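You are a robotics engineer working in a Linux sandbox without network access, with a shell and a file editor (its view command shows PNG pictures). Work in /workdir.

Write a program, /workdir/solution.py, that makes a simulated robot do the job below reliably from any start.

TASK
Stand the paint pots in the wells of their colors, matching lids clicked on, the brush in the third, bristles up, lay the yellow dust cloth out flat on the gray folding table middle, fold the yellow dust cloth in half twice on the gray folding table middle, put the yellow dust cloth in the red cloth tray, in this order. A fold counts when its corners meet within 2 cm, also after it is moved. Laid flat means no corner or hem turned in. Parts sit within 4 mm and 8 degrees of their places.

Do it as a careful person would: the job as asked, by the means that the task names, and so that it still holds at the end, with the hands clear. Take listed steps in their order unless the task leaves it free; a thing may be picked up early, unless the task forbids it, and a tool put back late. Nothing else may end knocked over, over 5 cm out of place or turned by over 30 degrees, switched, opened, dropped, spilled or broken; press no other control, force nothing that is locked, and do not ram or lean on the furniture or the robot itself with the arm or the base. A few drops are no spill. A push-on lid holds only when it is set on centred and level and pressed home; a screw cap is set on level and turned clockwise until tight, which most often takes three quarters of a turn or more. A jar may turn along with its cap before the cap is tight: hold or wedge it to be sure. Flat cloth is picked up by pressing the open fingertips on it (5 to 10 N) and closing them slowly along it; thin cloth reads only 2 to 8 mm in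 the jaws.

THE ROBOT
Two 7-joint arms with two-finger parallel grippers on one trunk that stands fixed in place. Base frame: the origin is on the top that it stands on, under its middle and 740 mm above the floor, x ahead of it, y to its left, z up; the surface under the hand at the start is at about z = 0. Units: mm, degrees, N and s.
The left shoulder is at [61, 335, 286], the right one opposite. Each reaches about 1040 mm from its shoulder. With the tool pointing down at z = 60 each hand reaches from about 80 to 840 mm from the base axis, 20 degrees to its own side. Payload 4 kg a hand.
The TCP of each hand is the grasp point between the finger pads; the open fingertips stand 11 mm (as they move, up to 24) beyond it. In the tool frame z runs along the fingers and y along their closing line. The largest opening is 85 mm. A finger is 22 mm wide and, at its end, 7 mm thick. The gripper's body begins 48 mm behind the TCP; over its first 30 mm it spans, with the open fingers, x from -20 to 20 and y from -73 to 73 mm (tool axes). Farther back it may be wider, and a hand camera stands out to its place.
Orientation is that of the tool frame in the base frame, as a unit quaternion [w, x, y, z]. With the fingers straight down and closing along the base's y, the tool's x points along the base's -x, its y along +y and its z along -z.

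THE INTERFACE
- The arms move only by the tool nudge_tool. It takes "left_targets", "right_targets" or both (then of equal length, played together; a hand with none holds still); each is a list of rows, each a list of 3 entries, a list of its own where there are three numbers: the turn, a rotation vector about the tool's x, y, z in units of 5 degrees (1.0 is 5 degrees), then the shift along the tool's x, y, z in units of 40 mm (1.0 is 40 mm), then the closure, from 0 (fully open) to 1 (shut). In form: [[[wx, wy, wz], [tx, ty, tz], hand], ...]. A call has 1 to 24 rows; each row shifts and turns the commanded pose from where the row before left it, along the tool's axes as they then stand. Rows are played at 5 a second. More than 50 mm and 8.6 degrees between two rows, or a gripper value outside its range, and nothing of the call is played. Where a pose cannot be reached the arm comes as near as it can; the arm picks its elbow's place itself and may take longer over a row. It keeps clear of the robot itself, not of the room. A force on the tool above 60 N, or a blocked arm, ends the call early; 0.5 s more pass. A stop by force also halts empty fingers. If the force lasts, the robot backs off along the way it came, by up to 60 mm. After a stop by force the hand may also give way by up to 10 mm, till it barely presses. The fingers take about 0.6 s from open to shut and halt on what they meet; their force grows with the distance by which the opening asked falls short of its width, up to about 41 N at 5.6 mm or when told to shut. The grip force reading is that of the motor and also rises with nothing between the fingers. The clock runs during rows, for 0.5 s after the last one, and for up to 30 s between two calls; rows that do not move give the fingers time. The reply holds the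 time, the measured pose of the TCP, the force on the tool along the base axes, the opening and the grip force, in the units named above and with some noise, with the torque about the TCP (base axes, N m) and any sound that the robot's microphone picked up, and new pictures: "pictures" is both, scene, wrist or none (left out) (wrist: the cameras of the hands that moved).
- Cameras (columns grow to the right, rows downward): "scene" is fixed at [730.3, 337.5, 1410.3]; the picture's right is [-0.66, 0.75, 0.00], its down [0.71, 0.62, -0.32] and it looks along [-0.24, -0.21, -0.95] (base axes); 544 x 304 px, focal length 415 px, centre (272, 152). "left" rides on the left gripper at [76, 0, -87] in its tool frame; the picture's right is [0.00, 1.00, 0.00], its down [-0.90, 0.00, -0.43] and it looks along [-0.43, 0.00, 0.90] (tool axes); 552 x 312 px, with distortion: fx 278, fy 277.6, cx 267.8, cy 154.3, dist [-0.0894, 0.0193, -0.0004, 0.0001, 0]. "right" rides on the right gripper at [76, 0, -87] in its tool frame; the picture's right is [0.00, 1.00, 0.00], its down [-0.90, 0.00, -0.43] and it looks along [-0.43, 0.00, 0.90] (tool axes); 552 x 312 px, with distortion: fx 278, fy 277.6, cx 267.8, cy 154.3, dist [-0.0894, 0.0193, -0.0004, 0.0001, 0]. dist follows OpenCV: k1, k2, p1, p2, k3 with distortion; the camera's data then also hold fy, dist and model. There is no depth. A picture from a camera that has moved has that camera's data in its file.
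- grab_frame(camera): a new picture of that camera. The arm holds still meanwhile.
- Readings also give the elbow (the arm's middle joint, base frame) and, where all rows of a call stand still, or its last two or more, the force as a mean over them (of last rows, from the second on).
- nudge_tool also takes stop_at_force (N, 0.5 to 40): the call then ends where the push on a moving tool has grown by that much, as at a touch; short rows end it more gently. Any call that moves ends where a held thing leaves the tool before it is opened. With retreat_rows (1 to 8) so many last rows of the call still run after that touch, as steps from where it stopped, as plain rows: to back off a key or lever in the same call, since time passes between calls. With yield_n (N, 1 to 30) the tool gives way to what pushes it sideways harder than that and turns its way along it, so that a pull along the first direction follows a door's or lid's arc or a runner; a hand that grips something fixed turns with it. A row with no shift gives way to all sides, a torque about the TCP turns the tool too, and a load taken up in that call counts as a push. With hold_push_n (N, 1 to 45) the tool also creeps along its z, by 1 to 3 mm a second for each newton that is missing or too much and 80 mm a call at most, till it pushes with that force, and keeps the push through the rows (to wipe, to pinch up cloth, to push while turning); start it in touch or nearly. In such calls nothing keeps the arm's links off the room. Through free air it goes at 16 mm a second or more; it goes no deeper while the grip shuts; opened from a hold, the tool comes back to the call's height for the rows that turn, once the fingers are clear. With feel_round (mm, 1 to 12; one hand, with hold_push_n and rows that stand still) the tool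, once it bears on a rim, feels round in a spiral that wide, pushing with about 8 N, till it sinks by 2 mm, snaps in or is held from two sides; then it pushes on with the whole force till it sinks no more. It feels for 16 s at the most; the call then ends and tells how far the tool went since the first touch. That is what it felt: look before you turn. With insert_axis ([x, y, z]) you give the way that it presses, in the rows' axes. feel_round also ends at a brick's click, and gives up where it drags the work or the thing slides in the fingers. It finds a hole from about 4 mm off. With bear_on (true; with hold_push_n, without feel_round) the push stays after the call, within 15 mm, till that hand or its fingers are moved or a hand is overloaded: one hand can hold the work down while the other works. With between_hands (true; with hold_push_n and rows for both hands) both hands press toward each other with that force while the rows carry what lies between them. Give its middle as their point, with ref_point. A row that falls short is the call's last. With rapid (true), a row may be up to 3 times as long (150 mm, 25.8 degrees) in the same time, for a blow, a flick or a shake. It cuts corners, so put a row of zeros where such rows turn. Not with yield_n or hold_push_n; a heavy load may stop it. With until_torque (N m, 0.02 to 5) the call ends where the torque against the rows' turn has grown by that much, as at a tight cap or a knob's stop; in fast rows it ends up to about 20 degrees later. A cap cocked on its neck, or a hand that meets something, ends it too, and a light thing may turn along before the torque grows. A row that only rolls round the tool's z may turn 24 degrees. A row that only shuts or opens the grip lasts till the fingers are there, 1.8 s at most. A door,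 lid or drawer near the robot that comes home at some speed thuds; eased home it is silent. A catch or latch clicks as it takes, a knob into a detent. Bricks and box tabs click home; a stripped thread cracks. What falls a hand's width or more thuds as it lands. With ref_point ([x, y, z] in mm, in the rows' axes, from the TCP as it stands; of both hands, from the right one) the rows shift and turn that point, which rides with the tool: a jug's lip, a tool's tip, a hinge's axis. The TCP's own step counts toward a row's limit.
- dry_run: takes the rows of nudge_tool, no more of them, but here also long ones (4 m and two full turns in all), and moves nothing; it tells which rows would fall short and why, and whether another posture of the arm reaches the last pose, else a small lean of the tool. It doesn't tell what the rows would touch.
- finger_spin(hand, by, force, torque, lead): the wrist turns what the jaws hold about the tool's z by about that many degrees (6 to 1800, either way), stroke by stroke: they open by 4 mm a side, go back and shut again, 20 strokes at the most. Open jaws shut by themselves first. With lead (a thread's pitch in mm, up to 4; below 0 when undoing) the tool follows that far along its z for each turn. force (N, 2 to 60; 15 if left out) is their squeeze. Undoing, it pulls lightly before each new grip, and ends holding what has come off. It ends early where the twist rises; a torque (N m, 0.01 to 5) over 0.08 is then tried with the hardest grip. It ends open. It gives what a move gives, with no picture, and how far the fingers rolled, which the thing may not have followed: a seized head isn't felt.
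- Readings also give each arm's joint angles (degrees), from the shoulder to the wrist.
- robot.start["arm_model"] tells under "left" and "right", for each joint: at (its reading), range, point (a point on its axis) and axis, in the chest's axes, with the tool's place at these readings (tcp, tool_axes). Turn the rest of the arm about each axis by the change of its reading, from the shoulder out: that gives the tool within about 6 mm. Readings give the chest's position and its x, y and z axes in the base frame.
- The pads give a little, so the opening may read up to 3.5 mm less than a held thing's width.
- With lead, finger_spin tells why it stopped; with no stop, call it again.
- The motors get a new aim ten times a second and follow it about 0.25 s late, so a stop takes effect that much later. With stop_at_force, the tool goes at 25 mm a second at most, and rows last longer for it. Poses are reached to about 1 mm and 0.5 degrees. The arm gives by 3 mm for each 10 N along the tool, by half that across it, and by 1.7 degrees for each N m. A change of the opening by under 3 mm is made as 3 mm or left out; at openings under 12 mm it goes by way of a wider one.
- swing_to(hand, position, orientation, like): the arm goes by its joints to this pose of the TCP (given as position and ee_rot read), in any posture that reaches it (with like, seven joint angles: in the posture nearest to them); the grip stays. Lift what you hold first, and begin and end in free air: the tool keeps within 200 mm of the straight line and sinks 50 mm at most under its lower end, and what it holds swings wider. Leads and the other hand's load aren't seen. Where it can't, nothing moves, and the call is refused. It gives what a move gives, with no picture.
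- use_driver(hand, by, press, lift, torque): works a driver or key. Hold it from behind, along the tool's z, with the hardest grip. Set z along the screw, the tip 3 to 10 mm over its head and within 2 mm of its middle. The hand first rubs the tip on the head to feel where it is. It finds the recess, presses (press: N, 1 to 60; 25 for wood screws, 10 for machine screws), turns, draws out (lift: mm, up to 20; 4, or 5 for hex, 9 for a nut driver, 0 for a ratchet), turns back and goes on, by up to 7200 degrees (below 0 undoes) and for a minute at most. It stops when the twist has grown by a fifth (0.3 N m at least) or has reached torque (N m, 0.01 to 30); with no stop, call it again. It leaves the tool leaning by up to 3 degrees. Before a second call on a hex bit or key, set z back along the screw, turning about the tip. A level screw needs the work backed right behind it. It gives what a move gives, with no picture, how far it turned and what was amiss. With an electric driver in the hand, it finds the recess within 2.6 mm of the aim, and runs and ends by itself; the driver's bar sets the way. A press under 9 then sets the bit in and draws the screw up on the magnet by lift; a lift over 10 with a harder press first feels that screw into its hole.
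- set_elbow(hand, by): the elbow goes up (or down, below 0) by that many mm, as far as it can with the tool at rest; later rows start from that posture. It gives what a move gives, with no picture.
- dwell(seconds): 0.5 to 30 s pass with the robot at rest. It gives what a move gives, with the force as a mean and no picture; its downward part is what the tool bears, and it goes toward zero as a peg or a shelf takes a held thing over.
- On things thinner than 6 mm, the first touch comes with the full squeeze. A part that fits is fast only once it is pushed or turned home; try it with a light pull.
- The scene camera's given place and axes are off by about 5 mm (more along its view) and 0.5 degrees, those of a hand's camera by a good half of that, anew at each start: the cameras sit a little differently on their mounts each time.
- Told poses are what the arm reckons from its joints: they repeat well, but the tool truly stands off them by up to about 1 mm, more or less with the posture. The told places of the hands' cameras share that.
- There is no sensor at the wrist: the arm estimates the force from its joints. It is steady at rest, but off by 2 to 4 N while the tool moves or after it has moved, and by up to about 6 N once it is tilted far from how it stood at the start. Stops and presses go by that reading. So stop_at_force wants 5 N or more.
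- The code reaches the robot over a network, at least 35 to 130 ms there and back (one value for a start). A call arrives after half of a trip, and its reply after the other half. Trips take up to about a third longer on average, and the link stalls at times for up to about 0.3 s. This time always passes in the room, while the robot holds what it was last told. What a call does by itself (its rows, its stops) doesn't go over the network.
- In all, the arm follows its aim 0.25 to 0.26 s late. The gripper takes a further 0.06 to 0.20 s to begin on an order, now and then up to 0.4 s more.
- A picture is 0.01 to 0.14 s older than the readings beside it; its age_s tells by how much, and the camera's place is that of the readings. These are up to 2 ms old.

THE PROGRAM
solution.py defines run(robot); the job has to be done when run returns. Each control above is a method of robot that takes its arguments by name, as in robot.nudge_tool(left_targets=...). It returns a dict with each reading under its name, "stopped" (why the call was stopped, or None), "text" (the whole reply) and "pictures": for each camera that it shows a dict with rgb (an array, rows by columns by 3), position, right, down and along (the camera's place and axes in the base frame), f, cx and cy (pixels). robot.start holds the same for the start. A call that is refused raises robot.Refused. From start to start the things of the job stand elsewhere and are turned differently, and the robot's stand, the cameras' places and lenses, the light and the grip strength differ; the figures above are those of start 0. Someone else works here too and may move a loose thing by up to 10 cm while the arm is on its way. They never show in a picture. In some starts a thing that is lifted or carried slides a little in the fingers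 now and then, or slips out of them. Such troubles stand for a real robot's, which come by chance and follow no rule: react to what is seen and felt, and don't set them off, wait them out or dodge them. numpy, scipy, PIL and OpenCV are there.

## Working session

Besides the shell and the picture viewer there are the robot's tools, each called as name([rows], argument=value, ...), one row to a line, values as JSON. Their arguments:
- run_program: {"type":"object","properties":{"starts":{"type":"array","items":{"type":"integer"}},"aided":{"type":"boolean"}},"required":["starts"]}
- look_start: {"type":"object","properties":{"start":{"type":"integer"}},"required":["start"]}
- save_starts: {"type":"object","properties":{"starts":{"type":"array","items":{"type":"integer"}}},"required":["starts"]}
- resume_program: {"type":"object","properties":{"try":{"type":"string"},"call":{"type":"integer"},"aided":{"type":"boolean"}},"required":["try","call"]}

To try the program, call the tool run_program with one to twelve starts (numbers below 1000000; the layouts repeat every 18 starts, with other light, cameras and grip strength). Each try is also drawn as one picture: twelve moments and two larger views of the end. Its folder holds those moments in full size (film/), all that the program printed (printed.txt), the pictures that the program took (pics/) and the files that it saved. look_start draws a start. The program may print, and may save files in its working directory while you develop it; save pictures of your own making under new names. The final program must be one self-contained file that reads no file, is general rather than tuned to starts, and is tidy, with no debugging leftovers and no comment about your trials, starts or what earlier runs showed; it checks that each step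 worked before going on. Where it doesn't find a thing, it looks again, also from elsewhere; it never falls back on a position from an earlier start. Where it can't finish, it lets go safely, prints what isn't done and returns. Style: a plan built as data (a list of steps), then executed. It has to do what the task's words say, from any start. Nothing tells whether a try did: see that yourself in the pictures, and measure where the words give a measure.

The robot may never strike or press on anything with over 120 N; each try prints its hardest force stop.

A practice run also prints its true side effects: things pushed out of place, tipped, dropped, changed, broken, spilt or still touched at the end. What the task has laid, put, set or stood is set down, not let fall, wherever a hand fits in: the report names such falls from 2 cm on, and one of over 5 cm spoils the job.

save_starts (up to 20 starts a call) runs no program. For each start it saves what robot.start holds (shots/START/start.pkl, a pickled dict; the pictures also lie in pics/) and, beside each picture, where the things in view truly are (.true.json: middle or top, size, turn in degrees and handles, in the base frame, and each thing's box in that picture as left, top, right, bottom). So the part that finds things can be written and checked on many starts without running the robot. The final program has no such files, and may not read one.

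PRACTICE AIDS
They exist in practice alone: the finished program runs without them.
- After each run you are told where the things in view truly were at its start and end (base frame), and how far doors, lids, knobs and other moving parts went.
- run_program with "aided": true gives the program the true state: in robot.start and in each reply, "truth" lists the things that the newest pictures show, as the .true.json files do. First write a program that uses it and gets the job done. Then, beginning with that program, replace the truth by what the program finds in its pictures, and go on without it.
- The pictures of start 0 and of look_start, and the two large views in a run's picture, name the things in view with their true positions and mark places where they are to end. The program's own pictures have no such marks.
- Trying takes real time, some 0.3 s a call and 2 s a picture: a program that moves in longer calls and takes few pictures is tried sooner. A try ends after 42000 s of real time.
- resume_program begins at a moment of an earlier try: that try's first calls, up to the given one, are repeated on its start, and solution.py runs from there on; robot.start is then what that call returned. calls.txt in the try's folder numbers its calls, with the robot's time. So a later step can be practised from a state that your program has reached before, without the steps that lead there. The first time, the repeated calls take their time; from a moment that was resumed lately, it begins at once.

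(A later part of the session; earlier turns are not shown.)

```bash
cd /workdir; cat src/dev.py src/dev2.py src/x13.py; cat ev3.sh
```

```text
# ---------------------------------------------------------------- DEV
import pickle, time, os, sys, traceback
np.set_printoptions(precision=1, suppress=True, linewidth=200)
_play, _swing = Body.play, Body.swing
START = int(os.getcwd().split('start')[-1].split('_')[0]) if 'start' in os.getcwd().split('/')[-1] else -1
def log(*a):
    with open('log.txt', 'a') as f: _print(*a, file=f)
_print = print
def print(*a):
    log('PRINT', *a); _print(*a)
def _state(self, h, want):
    log('    ', h.side[0], ' '.join(f'{v:.1f}' for v in h.pose), '| err', ' '.join(f'{v:.1f}' for v in (h.pose - want)[:4]), '| F', ' '.join(f'{v:.1f}' for v in h.force), '| T', ' '.join(f'{v:.2f}' for v in np.array(self.reply[h.side + '_ft_torque']) @ axes_of(h.pose)), '| q', *np.degrees(h.joints).round().astype(int))
def _text(self):
    extra = [l for l in self.reply['text'].split('\n') if not l.startswith(('left', 'right', 'chest', 'clock', 'stopped', 'stops so'))]
    if extra: log('     TEXT', extra)
def _who(n=2):
    f, names = sys._getframe(n), []
    while f and len(names) < 3: names.append(f.f_code.co_name); f = f.f_back
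    return '<'.join(names)
def _logged(self, path, **o):
    t = time.time(); want = dict(zip(path.hands, path.ends()))
    r = _play(self, path, **o)
    log(f"[{self.reply['clock']:.1f}] {_who()} rows {len(path.rows[path.hands[0]])-1} real {time.time()-t:.0f} {o or ''} {(r or '')[:110]}")
    for h in path.hands: _state(self, h, want[h])
    _text(self)
    return r
def _swung(self, hand, goal):
    t = time.time(); r = _swing(self, hand, goal)
    log(f"[{self.reply['clock']:.1f}] SWING real {time.time()-t:.0f} {r or ''}"); _state(self, hand, goal); _text(self)
    return r
_arrived = Body.arrived
def _elbowed(self, goals):
    q = {h: h.joints.copy() for h in goals}; t = self.reply['clock']; r = _arrived(self, goals)
    if t != self.reply['clock'] or not r: log(f"[{self.reply['clock']:.1f}] ELBOW", '' if r else 'ASTRAY', *[f'{h.side} {np.degrees(q[h]).round()} -> {np.degrees(h.joints).round()}' for h in goals])
    return r
Body.play, Body.swing, Body.arrived = _logged, _swung, _elbowed
SHOTS = []
class Spy:
    """keeps every picture with the truth beside it"""
    def __init__(self, robot): self.r = robot; self.scene = None; self.tag = ''
    def __getattr__(self, n): return getattr(self.r, n)
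    def grab_frame(self, camera):
        r = self.r.grab_frame(camera=camera); T = {t['name']: t for t in r.get('truth', [])}; sc = self.scene
        sh = dict(n=len(SHOTS), tag=self.tag or _who(3), camera=camera, pic=r['pictures'][camera], truth=T, opening={h.side: h.opening for h in sc.body.hands}, poses={h.side: h.pose.copy() for h in sc.body.hands},
                  mount=sc.mount.copy(), gray=sc.gray, pose=sc.hand.pose.copy(), clock=sc.body.reply['clock'])
        SHOTS.append(dict(truth=T, tag=sh['tag'])); self.tag = ''
        with open('shots.pk', 'ab') as f: pickle.dump(sh, f)
        c = T.get('yellow dust cloth')
        log('SHOT', sh['n'], sh['tag'], *(('CLOTH', np.array(c['own_corners']).astype(int).tolist(), 'open', c['lies_open'], 'top', c['top_z']) if c else ()))
        return r
def spied(robot):
    spy = Spy(robot); init = Scene.__init__
    def __init__(self, body): init(self, body); spy.scene = self
    Scene.__init__ = __init__
    return spy
def last(name):
    return next((s['truth'][name] for s in SHOTS[::-1] if name in s['truth']), None)
class Cap(BaseException): pass
_run, _take = run, Body.take
def _capped(self, reply):
    r = _take(self, reply)
    if reply['clock'] > CAP: raise Cap()
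    return r
Body.take = _capped
LAY = {}
def cloth_line(tag):
    c = SHOTS[-1]['truth'].get('yellow dust cloth')
    if not c: return f'{tag} no truth'
    C = np.array(c['own_corners']); d = lambda i, j: int(round(np.linalg.norm(C[i] - C[j])))
    D = {f'{i}{j}': d(i, j) for i, j in ((0, 3), (1, 2), (0, 1), (2, 3), (0, 2), (1, 3))}
    if max(D.values()) < 90:
        ds = f'SPREAD {max(D.values())}'
        if len(LAY.get('order', ())) == 4:
            R = C[LAY['order']]; C = R; ds += f" T{LAY['top']}"
            if 'frame' in LAY: X = ((R[:, :2] - R[1, :2]) @ LAY['frame']).round().astype(int); ds += f' OB,IT,OT-IB {X[[0, 2, 3]].tolist()}'.replace(', ', ',')
    else: ds = ' '.join(f'{k}:{v}' for k, v in D.items() if (v < 70 or min(D.values()) >= 70) and (c['lies_open'] < .8 or k not in ('02', '13')))
    return f"{tag} n{len(SHOTS) - 1} open {c['lies_open']} top {c['top_z']:.0f} z {str(C[:, 2].astype(int).tolist()).replace(' ', '')} {ds}"
def watch(cls, name, shoot=None, show=None, before=None):
    f = getattr(cls, name)
    def g(self, *a, **k):
        if before: before(self, *a)
        r = f(self, *a, **k)
        cams = shoot(self, *a) if shoot else ()
        for cam in cams:
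            self.body.robot.tag = name; self.body.robot.grab_frame(camera=cam)
        log('EV', round(self.body.reply['clock']), name, show(self, r, *a) if show else '', cloth_line('|') if cams or name == 'see' else '')
        return r
    setattr(cls, name, g)
def _sheet(self, s, *a):
    size = CLOTH if s.area > 60000 or a[0] > 400 else HALF if s.area > 34000 else QUARTER; l = s.flaws(size).round().astype(int); q = s.quad(); L = side_lengths(q).round().astype(int).tolist()
    return f"{'' if s.whole else 'PART '}{L} w{s.flaws(size)[2]:.1f} c{s.flaws(size)[3]:.1f}".replace(', ', ',')
def _at(grips):
    c = last('yellow dust cloth'); C = np.array(c['own_corners'])[:, :2] if c else np.zeros((4, 2))
    return ' '.join(f'{np.argmin(d)}@{d.min():.0f}' for g in grips for d in [np.linalg.norm(C - g.xy, axis=1)])
def _before(self, fl, force, *more):
    h = fl.hold; c = last('yellow dust cloth'); LAY['at'] = _at(h.grips) if isinstance(h, Lay) else ''
    if not isinstance(h, Lay) and c:
        C = np.array(c['own_corners'])[:, :2]; k = fl.part(0)[0]; u = heading(fl.course - (k[5, 3] - k[0, 3])); back = [i for i in range(4) if (C[i] - C.mean(0)) @ u < 0]
        if force < 12: LAY['top'] = back
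        else:
            top = LAY['top']; LAY['order'] = [i for t, b in ((1, 0), (0, 0), (0, 1), (1, 1)) for i in range(4) if (i in top) == t and (i in back) == b]
            u = heading(fl.course); toward = unit(tip_of(fl.part(0)[1][-1])[:2] - tip_of(k[-1])[:2]); LAY['frame'] = np.c_[u, toward]
_both = lambda s, fl, *a: [h.side for h in fl.keys]
_open = lambda s, r, fl, *a: str([h.opening for h in fl.keys])
watch(ClothWork, 'see', show=_sheet)
watch(ClothHandler, 'pinch', lambda s, fl, f: _both(s, fl) if isinstance(fl.hold, Lay) else (), before=_before, show=lambda s, r, fl, f: f'{"" if isinstance(fl.hold, Lay) else "F1 " if f < 12 else "F2 "}{r} {"".join(h.side[0] for h in fl.keys)} o{fl.hold.grips[0].opening:.0f} {LAY["at"]} span {fl.hold.span:.0f} cost {fl.cost:.0f} at {fl.shape.mean(0).round().astype(int)} c{fl.course:.0f}')
watch(ClothWork, 'wings', show=lambda s, r, fl: str(r.round().tolist()).replace('.0', '').replace(' ', '') + cloth_line(' |'))
watch(ClothHandler, 'glide', lambda s, fl: _both(s, fl)[:1], show=_open)
watch(ClothHandler, 'put_back')
watch(ClothHandler, 'change_span', show=lambda s, r, fl, g: f'taut {fl.hold.span + g:.0f} gain {g:.0f}')
watch(ClothWork, 'gapes', show=lambda s, r, h: f'{r} {[(is_yellow(v.colours) * v.clear).mean() for v in [s.scene.shoot(h)]][0]:.3f}' + cloth_line(' |'))
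watch(ClothWork, 'smooth_corners')
watch(ClothHandler, 'drag', before=lambda *a: LAY.pop('frame', 0))
_out = Body.play_out
def _outed(self, path):
    r = _out(self, path); who = _who(2)
    if who.startswith('stow') and tip_of(path.ends()[0])[2] < 60:
        for h in path.hands: self.robot.tag = 'in ' + who.split('<')[0]; self.robot.grab_frame(camera=h.side)
        log('EV', who.split('<')[0], [h.opening for h in path.hands], 'LEFT' if r else '', cloth_line('|'))
    elif r: log('EV left the tool', who)
    return r
Body.play_out = _outed
_execute = execute
def execute(plan, body):
    undone = _execute(plan, body)
    while not undone:
        log('EV', round(body.reply['clock']), 'ALL DONE', cloth_line('|')); _print('ALL DONE at', body.reply['clock'])
        if body.reply['clock'] > CAP - 200: break
        undone = _execute(plan[6:], body)
    return undone
def run(robot):
    vary(LIST.index(START) if START in LIST else 0)
    try: _run(spied(robot))
    except Cap: log('EV CAP'); _print('CAP')
    except Exception: log('CRASH', traceback.format_exc()); _print('CRASH')
LIST = [97, 98, 99, 100, 101, 103, 104, 105, 106, 107, 108, 109]
CAP = 1200
def vary(V):
    ClothWork.SECOND_INSETS = ((16, 14), (36, 14))[V % 2]
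    Lay.BACK = (22.0, 0.0)[V // 2 % 2]
    log('VARY', ClothWork.SECOND_INSETS, Lay.BACK)
#!/bin/bash
run=$1; shift
for s in "$@"; do echo "== $s L$((s%18))"; grep -E "^(EV|PRINT|CRASH)" runs/${run}_start$s/log.txt | sed 's/^EV //' | grep -vE "^[0-9]+ (glide|pat|drag) |^stow" | awk '/ pinch /{sub(/ \|.*/,"")} /change_span/{printf "   %s %s", $4, $6; getline; } {print}' | sed -E 's/ open [0-9.]+ top/ t/; s/ cost / $/; s/ span / s/; s/ z \[[-0-9,]*\]//; s/ 0[123]:[0-9]{3}//g; s/ [12][23]:[0-9]{3}//g; s/ +\|/|/; s/ +$//' | cut -c1-150; done
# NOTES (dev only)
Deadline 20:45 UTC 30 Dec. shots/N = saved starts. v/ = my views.
```

```bash
cd /workdir; cat t_f9.py; python3 t_f9.py 2>&1 | tail -80; grep -n "clear_of" src/[a-z]_*.py; cat /tmp/ed.py; cat t_fake.py
```

```text
"""t_f9.py RUN..: F1 in the hands' frame: before, after the pinch, landed"""
import sys,re
from lib import *
f=lambda s:np.array([float(v) for v in s.split()])
for run in sys.argv[1:]:
  for s in starts_of(run):
    L=open(f'runs/{run}_start{s}/log.txt').read().split('\n'); C=None; P={}; Fo={}; st=None
    for i,l in enumerate(L):
        m=re.search(r'CLOTH (\[\[.*\]\])',l)
        if m: C=np.array(eval(m[1]),float)
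        k=re.match(r'     ([lr]) (.*?) \| err (.*?) \| F (.*?) \|',l)
        if k: P[k[1]]=f(k[2]); Fo[k[1]]=f(k[4])
        if l.startswith('[') and 'slide_jaws<pinch' in l: P0={h:p.copy() for h,p in P.items()}; C0=C.copy()
        m=re.match(r'EV (\d+) pinch F1 .* c(-?\d+)',l)
        if m: st=m; P1={h:p.copy() for h,p in P.items()}
        if st and ' wings ' in l: C1=C.copy()
        if st and l.startswith('EV') and ' glide ' in l: P2={h:p.copy() for h,p in P.items()}; C2=C.copy(); ten=(Fo['l']-Fo['r'])[:2]@unit((P['r']-P['l'])[:2])/2
        if st and l.startswith('EV') and 'put_back' in l: st=None
        if st and l.startswith('EV') and ' see ' in l:
            def frame(P):
                a,b=tip_of(P['l']),tip_of(P['r']); v=unit((a-b)[:2]); return (a+b)[:2]/2,np.c_[-across(v),v],a,b
            o0,R0,a,b=frame(P0); o2,R2,a2,b2=frame(P2); fw=np.sign(heading(float(st[2]))@R2[:,0])
            X0=(C0[:,:2]-o0)@R0*[fw,1]; order=sorted(range(4),key=lambda i:(X0[i,0]<0,X0[i,1]<0))  # lead-left, lead-right, trail-left, trail-right
            o1,R1,_,_=frame(P1); X1=(C1[:,:2]-o1)@R1*[fw,1]; X3=(C[:,:2]-o2)@R2*[fw,1]
            lat=lambda X:f'{X[order[:2],1].mean():+5.1f} {X[order[2:],1].mean():+5.1f}'
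            wid=lambda X:f'{X[order[0],1]-X[order[1],1]:.0f} {X[order[2],1]-X[order[3],1]:.0f}'
            ln=lambda X:' '.join(f'{abs(X[i,0]):.0f}' for i in order)
            D=X3[order[2:]]-X3[order[:2]]
            print(f"{run}:{s:<3} {st[1]:>4} line {bearing(R0[:,1]):4.0f} turn {wrap(bearing(R2[:,1])-bearing(R0[:,1])):4.0f} fw {fw:+.0f} | lat {lat(X0)} > {lat(X1)} > {lat(X3)} | wid {wid(X0)} > {wid(X3)} | len {ln(X0)} > {ln(X1)} | T-B {D.round().astype(int).tolist()} ten {ten:.0f}".replace(', ',',')); st=None
src/b_plan.py:158:    def clear_of(self, balls):
src/b_plan.py:249:            + 2 * trials[0].clear_of(trials[1].balls)
def sub(p,old,new):
    s=open(p).read(); assert s.count(old)==1,(p,s.count(old),old[:70]); open(p,'w').write(s.replace(old,new))
def cut(p,a,b,new):
    s=open(p).read(); assert s.count(a)==1,(p,s.count(a),a); i=s.index(a); j=s.index(b,i) if b else len(s); open(p,'w').write(s[:i]+new+s[j:])
import sys,os,time,pickle
os.environ['OMP_NUM_THREADS']='1'
import lib,numpy as np,cv2
from fake import Fake
src=open('solution.py').read()
HV={}
for L,items in pickle.load(open('heaps.pk','rb')).items():
    v=lib.View.__new__(lib.View); v.__dict__=items[0][1]; HV[L]=v
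for n in map(int,sys.argv[1:]):
    M={}; exec(src,M); globals().update({k:v for k,v in M.items() if k in 'Body Scene ClothWork ClothHandler rectangle spun Trouble table_top Sheet Corner bearing unit tip_of apart'.split()})
    r=Fake(n,M); b=Body(r); sc=Scene(b); T=r.T; hc=np.array(T['pot holder']['centre'][:2]); sc.middle=hc-(400,34); b.table=table_top(sc.middle[1]+450)
    sc.holder.xy=hc; sc.tray.xy=np.array(T['red cloth tray']['centre'][:2]); sc.tray.yaw=T['red cloth tray']['yaw']; sc.tray.find=lambda *a:True
    for p in sc.parts.values(): p.xy=sc.holder.well(p.colour); p.foot=47 if 'lid' in p.name else 5
    st=dict(poly=None,lays=0,t=time.time()); hv=HV.get(n%18); C=np.array(T['yellow dust cloth']['own_corners'])[:,:2]; LAYS=int(os.environ.get('LAYS',1))
    if hv is None: st['poly']=C
    class V:
        def plan(s,z,centre,reach,step):
            if st['poly'] is None: return hv.plan(z,centre,reach,step)
            line=np.arange(-reach,reach+.5); g=np.stack(np.meshgrid(centre[0]+line,centre[1]+line,indexing='ij'),-1); m=np.zeros(g.shape[:2],'u1')
            cv2.fillPoly(m,[np.round(st['poly']-g[0,0])[:,::-1].astype('i4')],1)
            return g,(m[...,None]*np.array([0,.24,-1.3])).astype('f4'),np.ones(m.shape,bool)
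    sc.shoot=V
    W=ClothWork(sc); H=W.handler; glide,drag,pinch,tf=H.glide,H.drag,H.pinch,W.tray_flight; out=[]
    def _glide(p):
        glide(p); Q=p.shape; h=p.hold
        if h.body is None: st['poly']=rectangle(Q.mean(0),p.course,h.length+4,h.width+(3 if h.width>200 else 0))
        elif len(h.grips)==2:
            w=272 if h.width<300 else 332; P=rectangle(Q.mean(0),p.course,604-w,w); st['lays']+=1
            if st['lays']<LAYS or h.span<235: P=np.vstack([P[0]+(P[3]-P[0])*.1,P[0]+(P[1]-P[0])*.15,P[1:]])
            st['poly']=P
        else: st['poly']=np.array([(Q[0]+Q[1])/2,Q[0]*.4+Q[3]*.6,(Q[2]+Q[3])/2,Q[1]*.6+Q[2]*.4])
    def _pinch(p,force):
        hold=p.hold; k='fold' if hold.body is None else f'{len(hold.grips)}c s{hold.span:.0f}'
        at=''.join(f' {np.argmin(d)}@{d.min():.0f}' for g in hold.grips for d in [np.linalg.norm(C-g.xy,axis=1)]) if st['poly'] is None else ''
        out.append(f"{k}{at}: {p.cost:.0f} at {p.shape.mean(0).round().astype(int)} c{p.course:.0f} o{H.outside(p.shape):.2f} {time.time()-st['t']:.0f}s"); st['t']=time.time()
        pinch(p,force); return np.array([5.,5.] if force>12 else [2.5]*len(hold.grips))
    W.gapes=lambda h: False
    W.wings=lambda fl: np.full((2,2,2),100.)
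    def _drag(c,g): drag(c,g); st['poly']=g
    def _tf():
        k,o=tf(); st['poly']=rectangle(sc.tray.xy,sc.tray.yaw,168,139); out.append(f'tray:{b.rate({b.left:k[None]})[0]:.0f}'); return k,o
    H.glide,H.pinch,H.drag,W.tray_flight=_glide,_pinch,_drag,_tf
    sw=r.swing_to
    def _sw(**k):
        f=sys._getframe(2); names=[]; g=f.f_locals.get('goals'); hs=f.f_locals['self'].hands
        while f and len(names)<5: names.append(f.f_code.co_name); f=f.f_back
        out.append('SWING'+(f"\n {k['hand']} {names[2:]} from {[(h.aim[:6].round().astype(int).tolist(),np.degrees(h.joints).round().astype(int).tolist()) for h in hs]} to {[(h.side,p[:6].round().astype(int).tolist()) for h,p in g.items()]}\n" if os.environ.get('V') else '')); return sw(**k)
    r.swing_to=_sw; pat=H.pat
    def _pat(*a,**k):
        t=r.r['clock']; pat(*a,**k)
        if t==r.r['clock']: out.append('NOPAT')
        elif len(a[0]) not in (10,6,1): out.append('split')
    H.pat=_pat
    try:
        seq=dict(h=(W.lay_flat,W.fold_once,W.lay_flat,W.fold_once),q=(W.lay_flat,W.fold_once,W.fold_again,W.lay_flat),t=(W.lay_flat,W.fold_once,W.fold_again,W.stow,W.lay_flat))
        for f in seq.get(os.environ.get('SEQ'),(W.lay_flat,W.fold_once,W.press_crease,W.fold_again,W.stow)): f()
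    except M['Trouble'] as t: out.append(f'TROUBLE {t}')
    print(n,'' if hv else '(true)',sc.middle.astype(int),round(r.r['clock']),'s |',' | '.join(out),flush=True)
```

```bash
cd /workdir; python3 t_f9.py 027 028 2>&1 | sort -k6 -n | cut -c1-200
```

```text
028:100  497 line -163 turn  -76 fw +1 | lat  -5.3  +0.8 >  -4.7  +0.9 >  -4.6  +2.4 | wid 275 270 > 276 272 | len 170 169 162 163 > 148 146 142 144 | T-B [[-1,5],[-2,9]] ten 1
028:100  955 line -180 turn  -76 fw +1 | lat  +3.2  +1.7 >  +1.7  +3.8 >  -0.7  +5.5 | wid 275 269 > 277 270 | len 169 169 168 163 > 147 145 145 144 | T-B [[-3,3],[-5,10]] ten 2
028:103  624 line -180 turn  -60 fw +1 | lat  -1.2  -0.2 >  -2.3  +7.6 >  -3.9  +5.0 | wid 279 275 > 278 276 | len 168 170 167 167 > 147 147 137 149 | T-B [[2,8],[-7,10]] ten 1
027:86   833 line  150 turn  -45 fw +1 | lat  -4.5  +1.3 >  -3.4  +1.4 >  -6.3  +1.8 | wid 277 273 > 277 274 | len 168 166 169 170 > 147 146 146 147 | T-B [[-1,7],[-5,10]] ten -0
028:107 1052 line  150 turn  -45 fw +1 | lat  -8.1  +1.6 > -18.2  -7.9 > -10.8 -11.4 | wid 273 265 > 274 266 | len 170 166 163 164 > 148 127 145 122 | T-B [[-3,-4],[19,3]] ten 2
028:107  733 line  152 turn  -33 fw +1 | lat  -6.5  +0.7 >  -3.9  +0.4 >  -6.2  +0.8 | wid 277 269 > 278 270 | len 171 166 161 164 > 147 147 144 143 | T-B [[-1,3],[-2,11]] ten 1
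027:95   780 line   90 turn  -30 fw +1 | lat  -5.8  -0.7 >  -6.2  -1.7 >  -7.6  -1.9 | wid 274 272 > 277 276 | len 170 164 167 169 > 148 143 145 146 | T-B [[-3,5],[-7,6]] ten -0
027:93   819 line  137 turn   -2 fw +1 | lat  -8.0  -2.1 >  -5.5  -3.2 >  -4.1  -0.6 | wid 268 272 > 272 269 | len 166 168 163 166 > 145 148 147 145 | T-B [[-5,2],[-1,5]] ten 1
028:101 1084 line  -30 turn   -0 fw -1 | lat  -2.0  +1.0 >  +0.6  +3.7 >  +2.9  +3.4 | wid 264 273 > 277 276 | len 155 167 168 169 > 134 149 146 147 | T-B [[-12,0],[-4,1]] ten 1
027:85   843 line  119 turn    1 fw +1 | lat  -4.3  -1.8 >  -3.2  -1.7 >  -3.4  -0.4 | wid 278 272 > 278 272 | len 168 167 165 168 > 148 146 145 146 | T-B [[0,0],[-2,6]] ten 0
027:92   622 line  122 turn   14 fw +1 | lat  -9.1  -3.6 >  -8.0  -2.8 >  -8.5  -1.7 | wid 272 273 > 276 273 | len 162 163 162 166 > 144 145 144 148 | T-B [[-4,5],[-4,8]] ten -0
027:83   460 line   60 turn   15 fw +1 | lat  +1.7  +1.8 >  -0.1  +1.4 >  -4.2  +2.0 | wid 277 272 > 274 272 | len 168 169 166 165 > 145 144 146 140 | T-B [[0,5],[-3,7]] ten 0
027:85   254 line   45 turn   15 fw +1 | lat  +1.6  +0.1 >  +0.6  +1.2 >  -0.0  +1.7 | wid 277 270 > 277 272 | len 167 168 167 162 > 146 145 146 141 | T-B [[-2,-1],[0,4]] ten -0
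027:95   475 line  106 turn   15 fw +1 | lat  -3.1  -5.5 >  -3.2  -4.6 >  -4.8  -5.5 | wid 265 272 > 273 273 | len 167 169 166 164 > 145 146 145 145 | T-B [[-4,-1],[-4,0]] ten -0
028:101  248 line   57 turn   18 fw +1 | lat  -1.8  +1.1 >  -1.0  +0.7 >  -2.2  +1.9 | wid 273 272 > 273 272 | len 166 166 167 164 > 145 145 146 142 | T-B [[-1,4],[1,4]] ten 0
028:108 1148 line   48 turn   27 fw +1 | lat  +0.9  +0.0 >  +2.4  +2.3 >  +0.7  +2.4 | wid 276 271 > 276 270 | len 167 157 168 163 > 144 146 146 146 | T-B [[-3,-1],[-3,4]] ten -1
028:106  525 line   46 turn   28 fw +1 | lat  -1.8  +3.7 >  -1.4  +3.1 >  -2.7  +1.1 | wid 278 270 > 277 273 | len 170 169 166 161 > 145 146 144 140 | T-B [[-4,2],[5,5]] ten -1
028:104  738 line   46 turn   29 fw +1 | lat  +0.5  +2.7 >  -0.4  +1.5 >  -3.9  +0.0 | wid 277 269 > 276 270 | len 166 167 168 166 > 145 145 145 143 | T-B [[0,1],[-5,7]] ten 0
028:105  359 line   46 turn   29 fw +1 | lat  -1.1  +0.8 >  -2.1  +0.8 >  -6.9  -0.5 | wid 278 275 > 278 276 | len 168 168 167 165 > 146 144 146 143 | T-B [[0,5],[-6,8]] ten -1
028:98   376 line   45 turn   29 fw +1 | lat  -0.7  -1.2 >  -0.9  -1.3 >  -1.1  -1.0 | wid 279 273 > 280 275 | len 168 170 166 167 > 146 146 145 146 | T-B [[-1,-2],[-2,3]] ten 1
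027:86   372 line   45 turn   30 fw +1 | lat  +0.6  -1.1 >  +0.1  +0.9 >  -0.5  +1.4 | wid 277 271 > 276 275 | len 168 166 165 166 > 146 145 143 145 | T-B [[2,1],[-3,2]] ten 1
027:87   309 line   45 turn   30 fw +1 | lat  +0.6  +0.3 >  -0.1  +1.1 >  +0.6  +1.6 | wid 279 273 > 279 275 | len 166 166 169 165 > 146 145 146 143 | T-B [[-3,-1],[-1,3]] ten 0
027:92   266 line   45 turn   30 fw +1 | lat  +3.7  -0.2 >  -2.6  -6.8 >  -0.5  -7.8 | wid 278 270 > 278 271 | len 166 169 167 163 > 145 140 144 123 | T-B [[-2,-11],[22,-4]] ten 1
028:105 1105 line   45 turn   30 fw +1 | lat  -2.9  +1.8 >  -1.4  +3.9 >  -2.4  +3.0 | wid 279 273 > 277 275 | len 168 164 170 167 > 147 147 147 147 | T-B [[-3,4],[-3,7]] ten -0
028:109  250 line   45 turn   30 fw +1 | lat  +1.0  +2.9 >  +0.1  +1.8 >  +0.4  +2.5 | wid 279 270 > 278 271 | len 168 168 166 163 > 146 146 144 142 | T-B [[-2,-1],[2,6]] ten -0
028:97   454 line   45 turn   30 fw +1 | lat  +1.5  +2.1 >  +1.7  +2.3 >  +2.3  +3.1 | wid 274 274 > 274 274 | len 168 169 168 167 > 146 147 147 147 | T-B [[-5,1],[-4,1]] ten -1
028:97   939 line   45 turn   30 fw +1 | lat  +3.7  -2.1 >  +2.6  +0.8 >  +3.2  +1.3 | wid 278 267 > 279 269 | len 167 169 166 166 > 147 146 142 144 | T-B [[-2,-7],[-1,3]] ten 0
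028:99   367 line   45 turn   30 fw +1 | lat  -0.1  +1.2 >  -1.5  +1.2 >  -1.6  +2.3 | wid 279 272 > 278 275 | len 168 167 167 162 > 147 146 146 142 | T-B [[0,2],[2,6]] ten -0
027:91   849 line   44 turn   31 fw +1 | lat  +1.5  +1.3 >  +1.5  +2.8 >  -0.8  +3.5 | wid 277 270 > 277 271 | len 167 169 165 161 > 145 146 144 142 | T-B [[1,1],[0,7]] ten -1
028:100 1112 line  -16 turn   31 fw +1 | lat  +1.2  -1.8 >  +0.5  +0.5 >  +0.3  -0.4 | wid 275 276 > 276 276 | len 166 166 170 169 > 146 146 146 147 | T-B [[-1,-1],[-1,-1]] ten -1
028:104  368 line   44 turn   31 fw +1 | lat  +2.7  +3.2 >  -0.9  +2.3 >  -3.2  +1.8 | wid 279 273 > 277 273 | len 165 169 168 169 > 145 144 145 142 | T-B [[0,3],[-2,7]] ten -0
027:90   815 line   44 turn   32 fw +1 | lat  -1.5  -2.9 >  -2.7  -0.9 >  -2.4  -0.1 | wid 276 269 > 276 274 | len 168 171 165 165 > 148 147 144 145 | T-B [[1,1],[-3,3]] ten -0
027:94   492 line   44 turn   32 fw +1 | lat  +4.4  -0.9 >  +4.0  +3.6 >  +3.8  +5.0 | wid 279 273 > 279 275 | len 165 168 169 166 > 143 145 144 146 | T-B [[0,-1],[-3,3]] ten -2
027:86   651 line  136 turn   44 fw -1 | lat  -3.3  -8.6 >  -2.3  -7.1 >  -1.8  -5.8 | wid 274 276 > 278 276 | len 167 169 167 169 > 143 148 146 148 | T-B [[-3,-5],[-1,-3]] ten -0
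028:100  258 line   31 turn   44 fw +1 | lat  +0.2  +2.2 >  -0.1  +0.9 >  +1.0  +1.5 | wid 279 268 > 277 272 | len 169 165 168 166 > 145 144 148 144 | T-B [[-1,-2],[1,3]] ten -1
028:107  257 line   31 turn   44 fw +1 | lat  +1.5  +1.3 >  +0.2  +2.3 >  -0.4  +2.9 | wid 272 273 > 275 272 | len 169 166 165 161 > 146 142 146 142 | T-B [[-1,2],[-2,5]] ten 1
027:92   759 line   30 turn   45 fw +1 | lat  +4.3  +4.5 >  +3.7  +5.4 >  +1.7  +5.0 | wid 276 272 > 277 272 | len 167 168 169 164 > 146 145 145 143 | T-B [[-1,1],[-2,6]] ten -0
028:108  408 line  135 turn   45 fw -1 | lat -12.0  -7.5 >  -7.3  -5.1 >  -2.4  -4.9 | wid 267 271 > 272 275 | len 166 160 168 170 > 145 143 145 147 | T-B [[-6,-1],[-5,-4]] ten 1
027:89   277 line   29 turn   46 fw +1 | lat  +2.3  -4.3 >  -0.7  -0.4 >  -1.3  -0.4 | wid 275 272 > 278 273 | len 166 170 168 160 > 146 147 144 142 | T-B [[-2,-1],[0,3]] ten -1
027:90   447 line   29 turn   46 fw +1 | lat  +2.7  -2.3 >  +3.2  +1.0 >  -0.4  +1.0 | wid 275 274 > 273 276 | len 169 172 168 165 > 142 147 144 146 | T-B [[2,3],[-4,0]] ten 0
028:99   850 line    2 turn   58 fw +1 | lat  -0.1  +8.3 >  +0.1  +7.8 >  +1.5  +7.4 | wid 271 269 > 274 268 | len 167 158 169 157 > 149 142 146 143 | T-B [[-3,3],[-3,9]] ten 1
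027:94   859 line   -1 turn   61 fw -1 | lat  +1.2  +2.8 >  +2.2  +0.3 >  +9.2  +6.5 | wid 277 278 > 275 277 | len 173 170 163 166 > 147 146 146 147 | T-B [[-3,-2],[-3,-4]] ten 1
028:103 1060 line   -0 turn   75 fw +1 | lat  -2.7  +1.5 >  -4.1  +1.0 >  -4.4  -1.0 | wid 276 274 > 276 273 | len 167 165 167 168 > 146 143 146 143 | T-B [[-2,1],[-3,5]] ten -0
028:103  739 line   -1 turn   76 fw +1 | lat  +0.3  +2.6 >  -0.5  +2.1 >  -0.3  +1.6 | wid 277 275 > 277 276 | len 168 167 168 167 > 147 146 147 142 | T-B [[-1,2],[0,2]] ten 1
028:98   870 line   -5 turn   80 fw +1 | lat  +7.2  -2.4 >  +4.4  +0.4 >  +3.1  -0.6 | wid 266 274 > 271 273 | len 170 170 165 161 > 146 146 145 146 | T-B [[-1,-2],[-3,-5]] ten 1
028:109  865 line  -12 turn   87 fw +1 | lat  +4.1  +0.2 >  +3.1  +1.0 >  +4.4  +0.5 | wid 269 270 > 274 272 | len 169 169 164 167 > 147 146 144 146 | T-B [[0,-5],[-2,-3]] ten -1
028:109  486 line  -15 turn   90 fw +1 | lat  -2.0  -0.3 >  -1.0  -0.4 >  -0.9  -1.9 | wid 269 274 > 274 273 | len 166 164 166 169 > 145 147 146 147 | T-B [[-2,-1],[-2,-1]] ten -1
```

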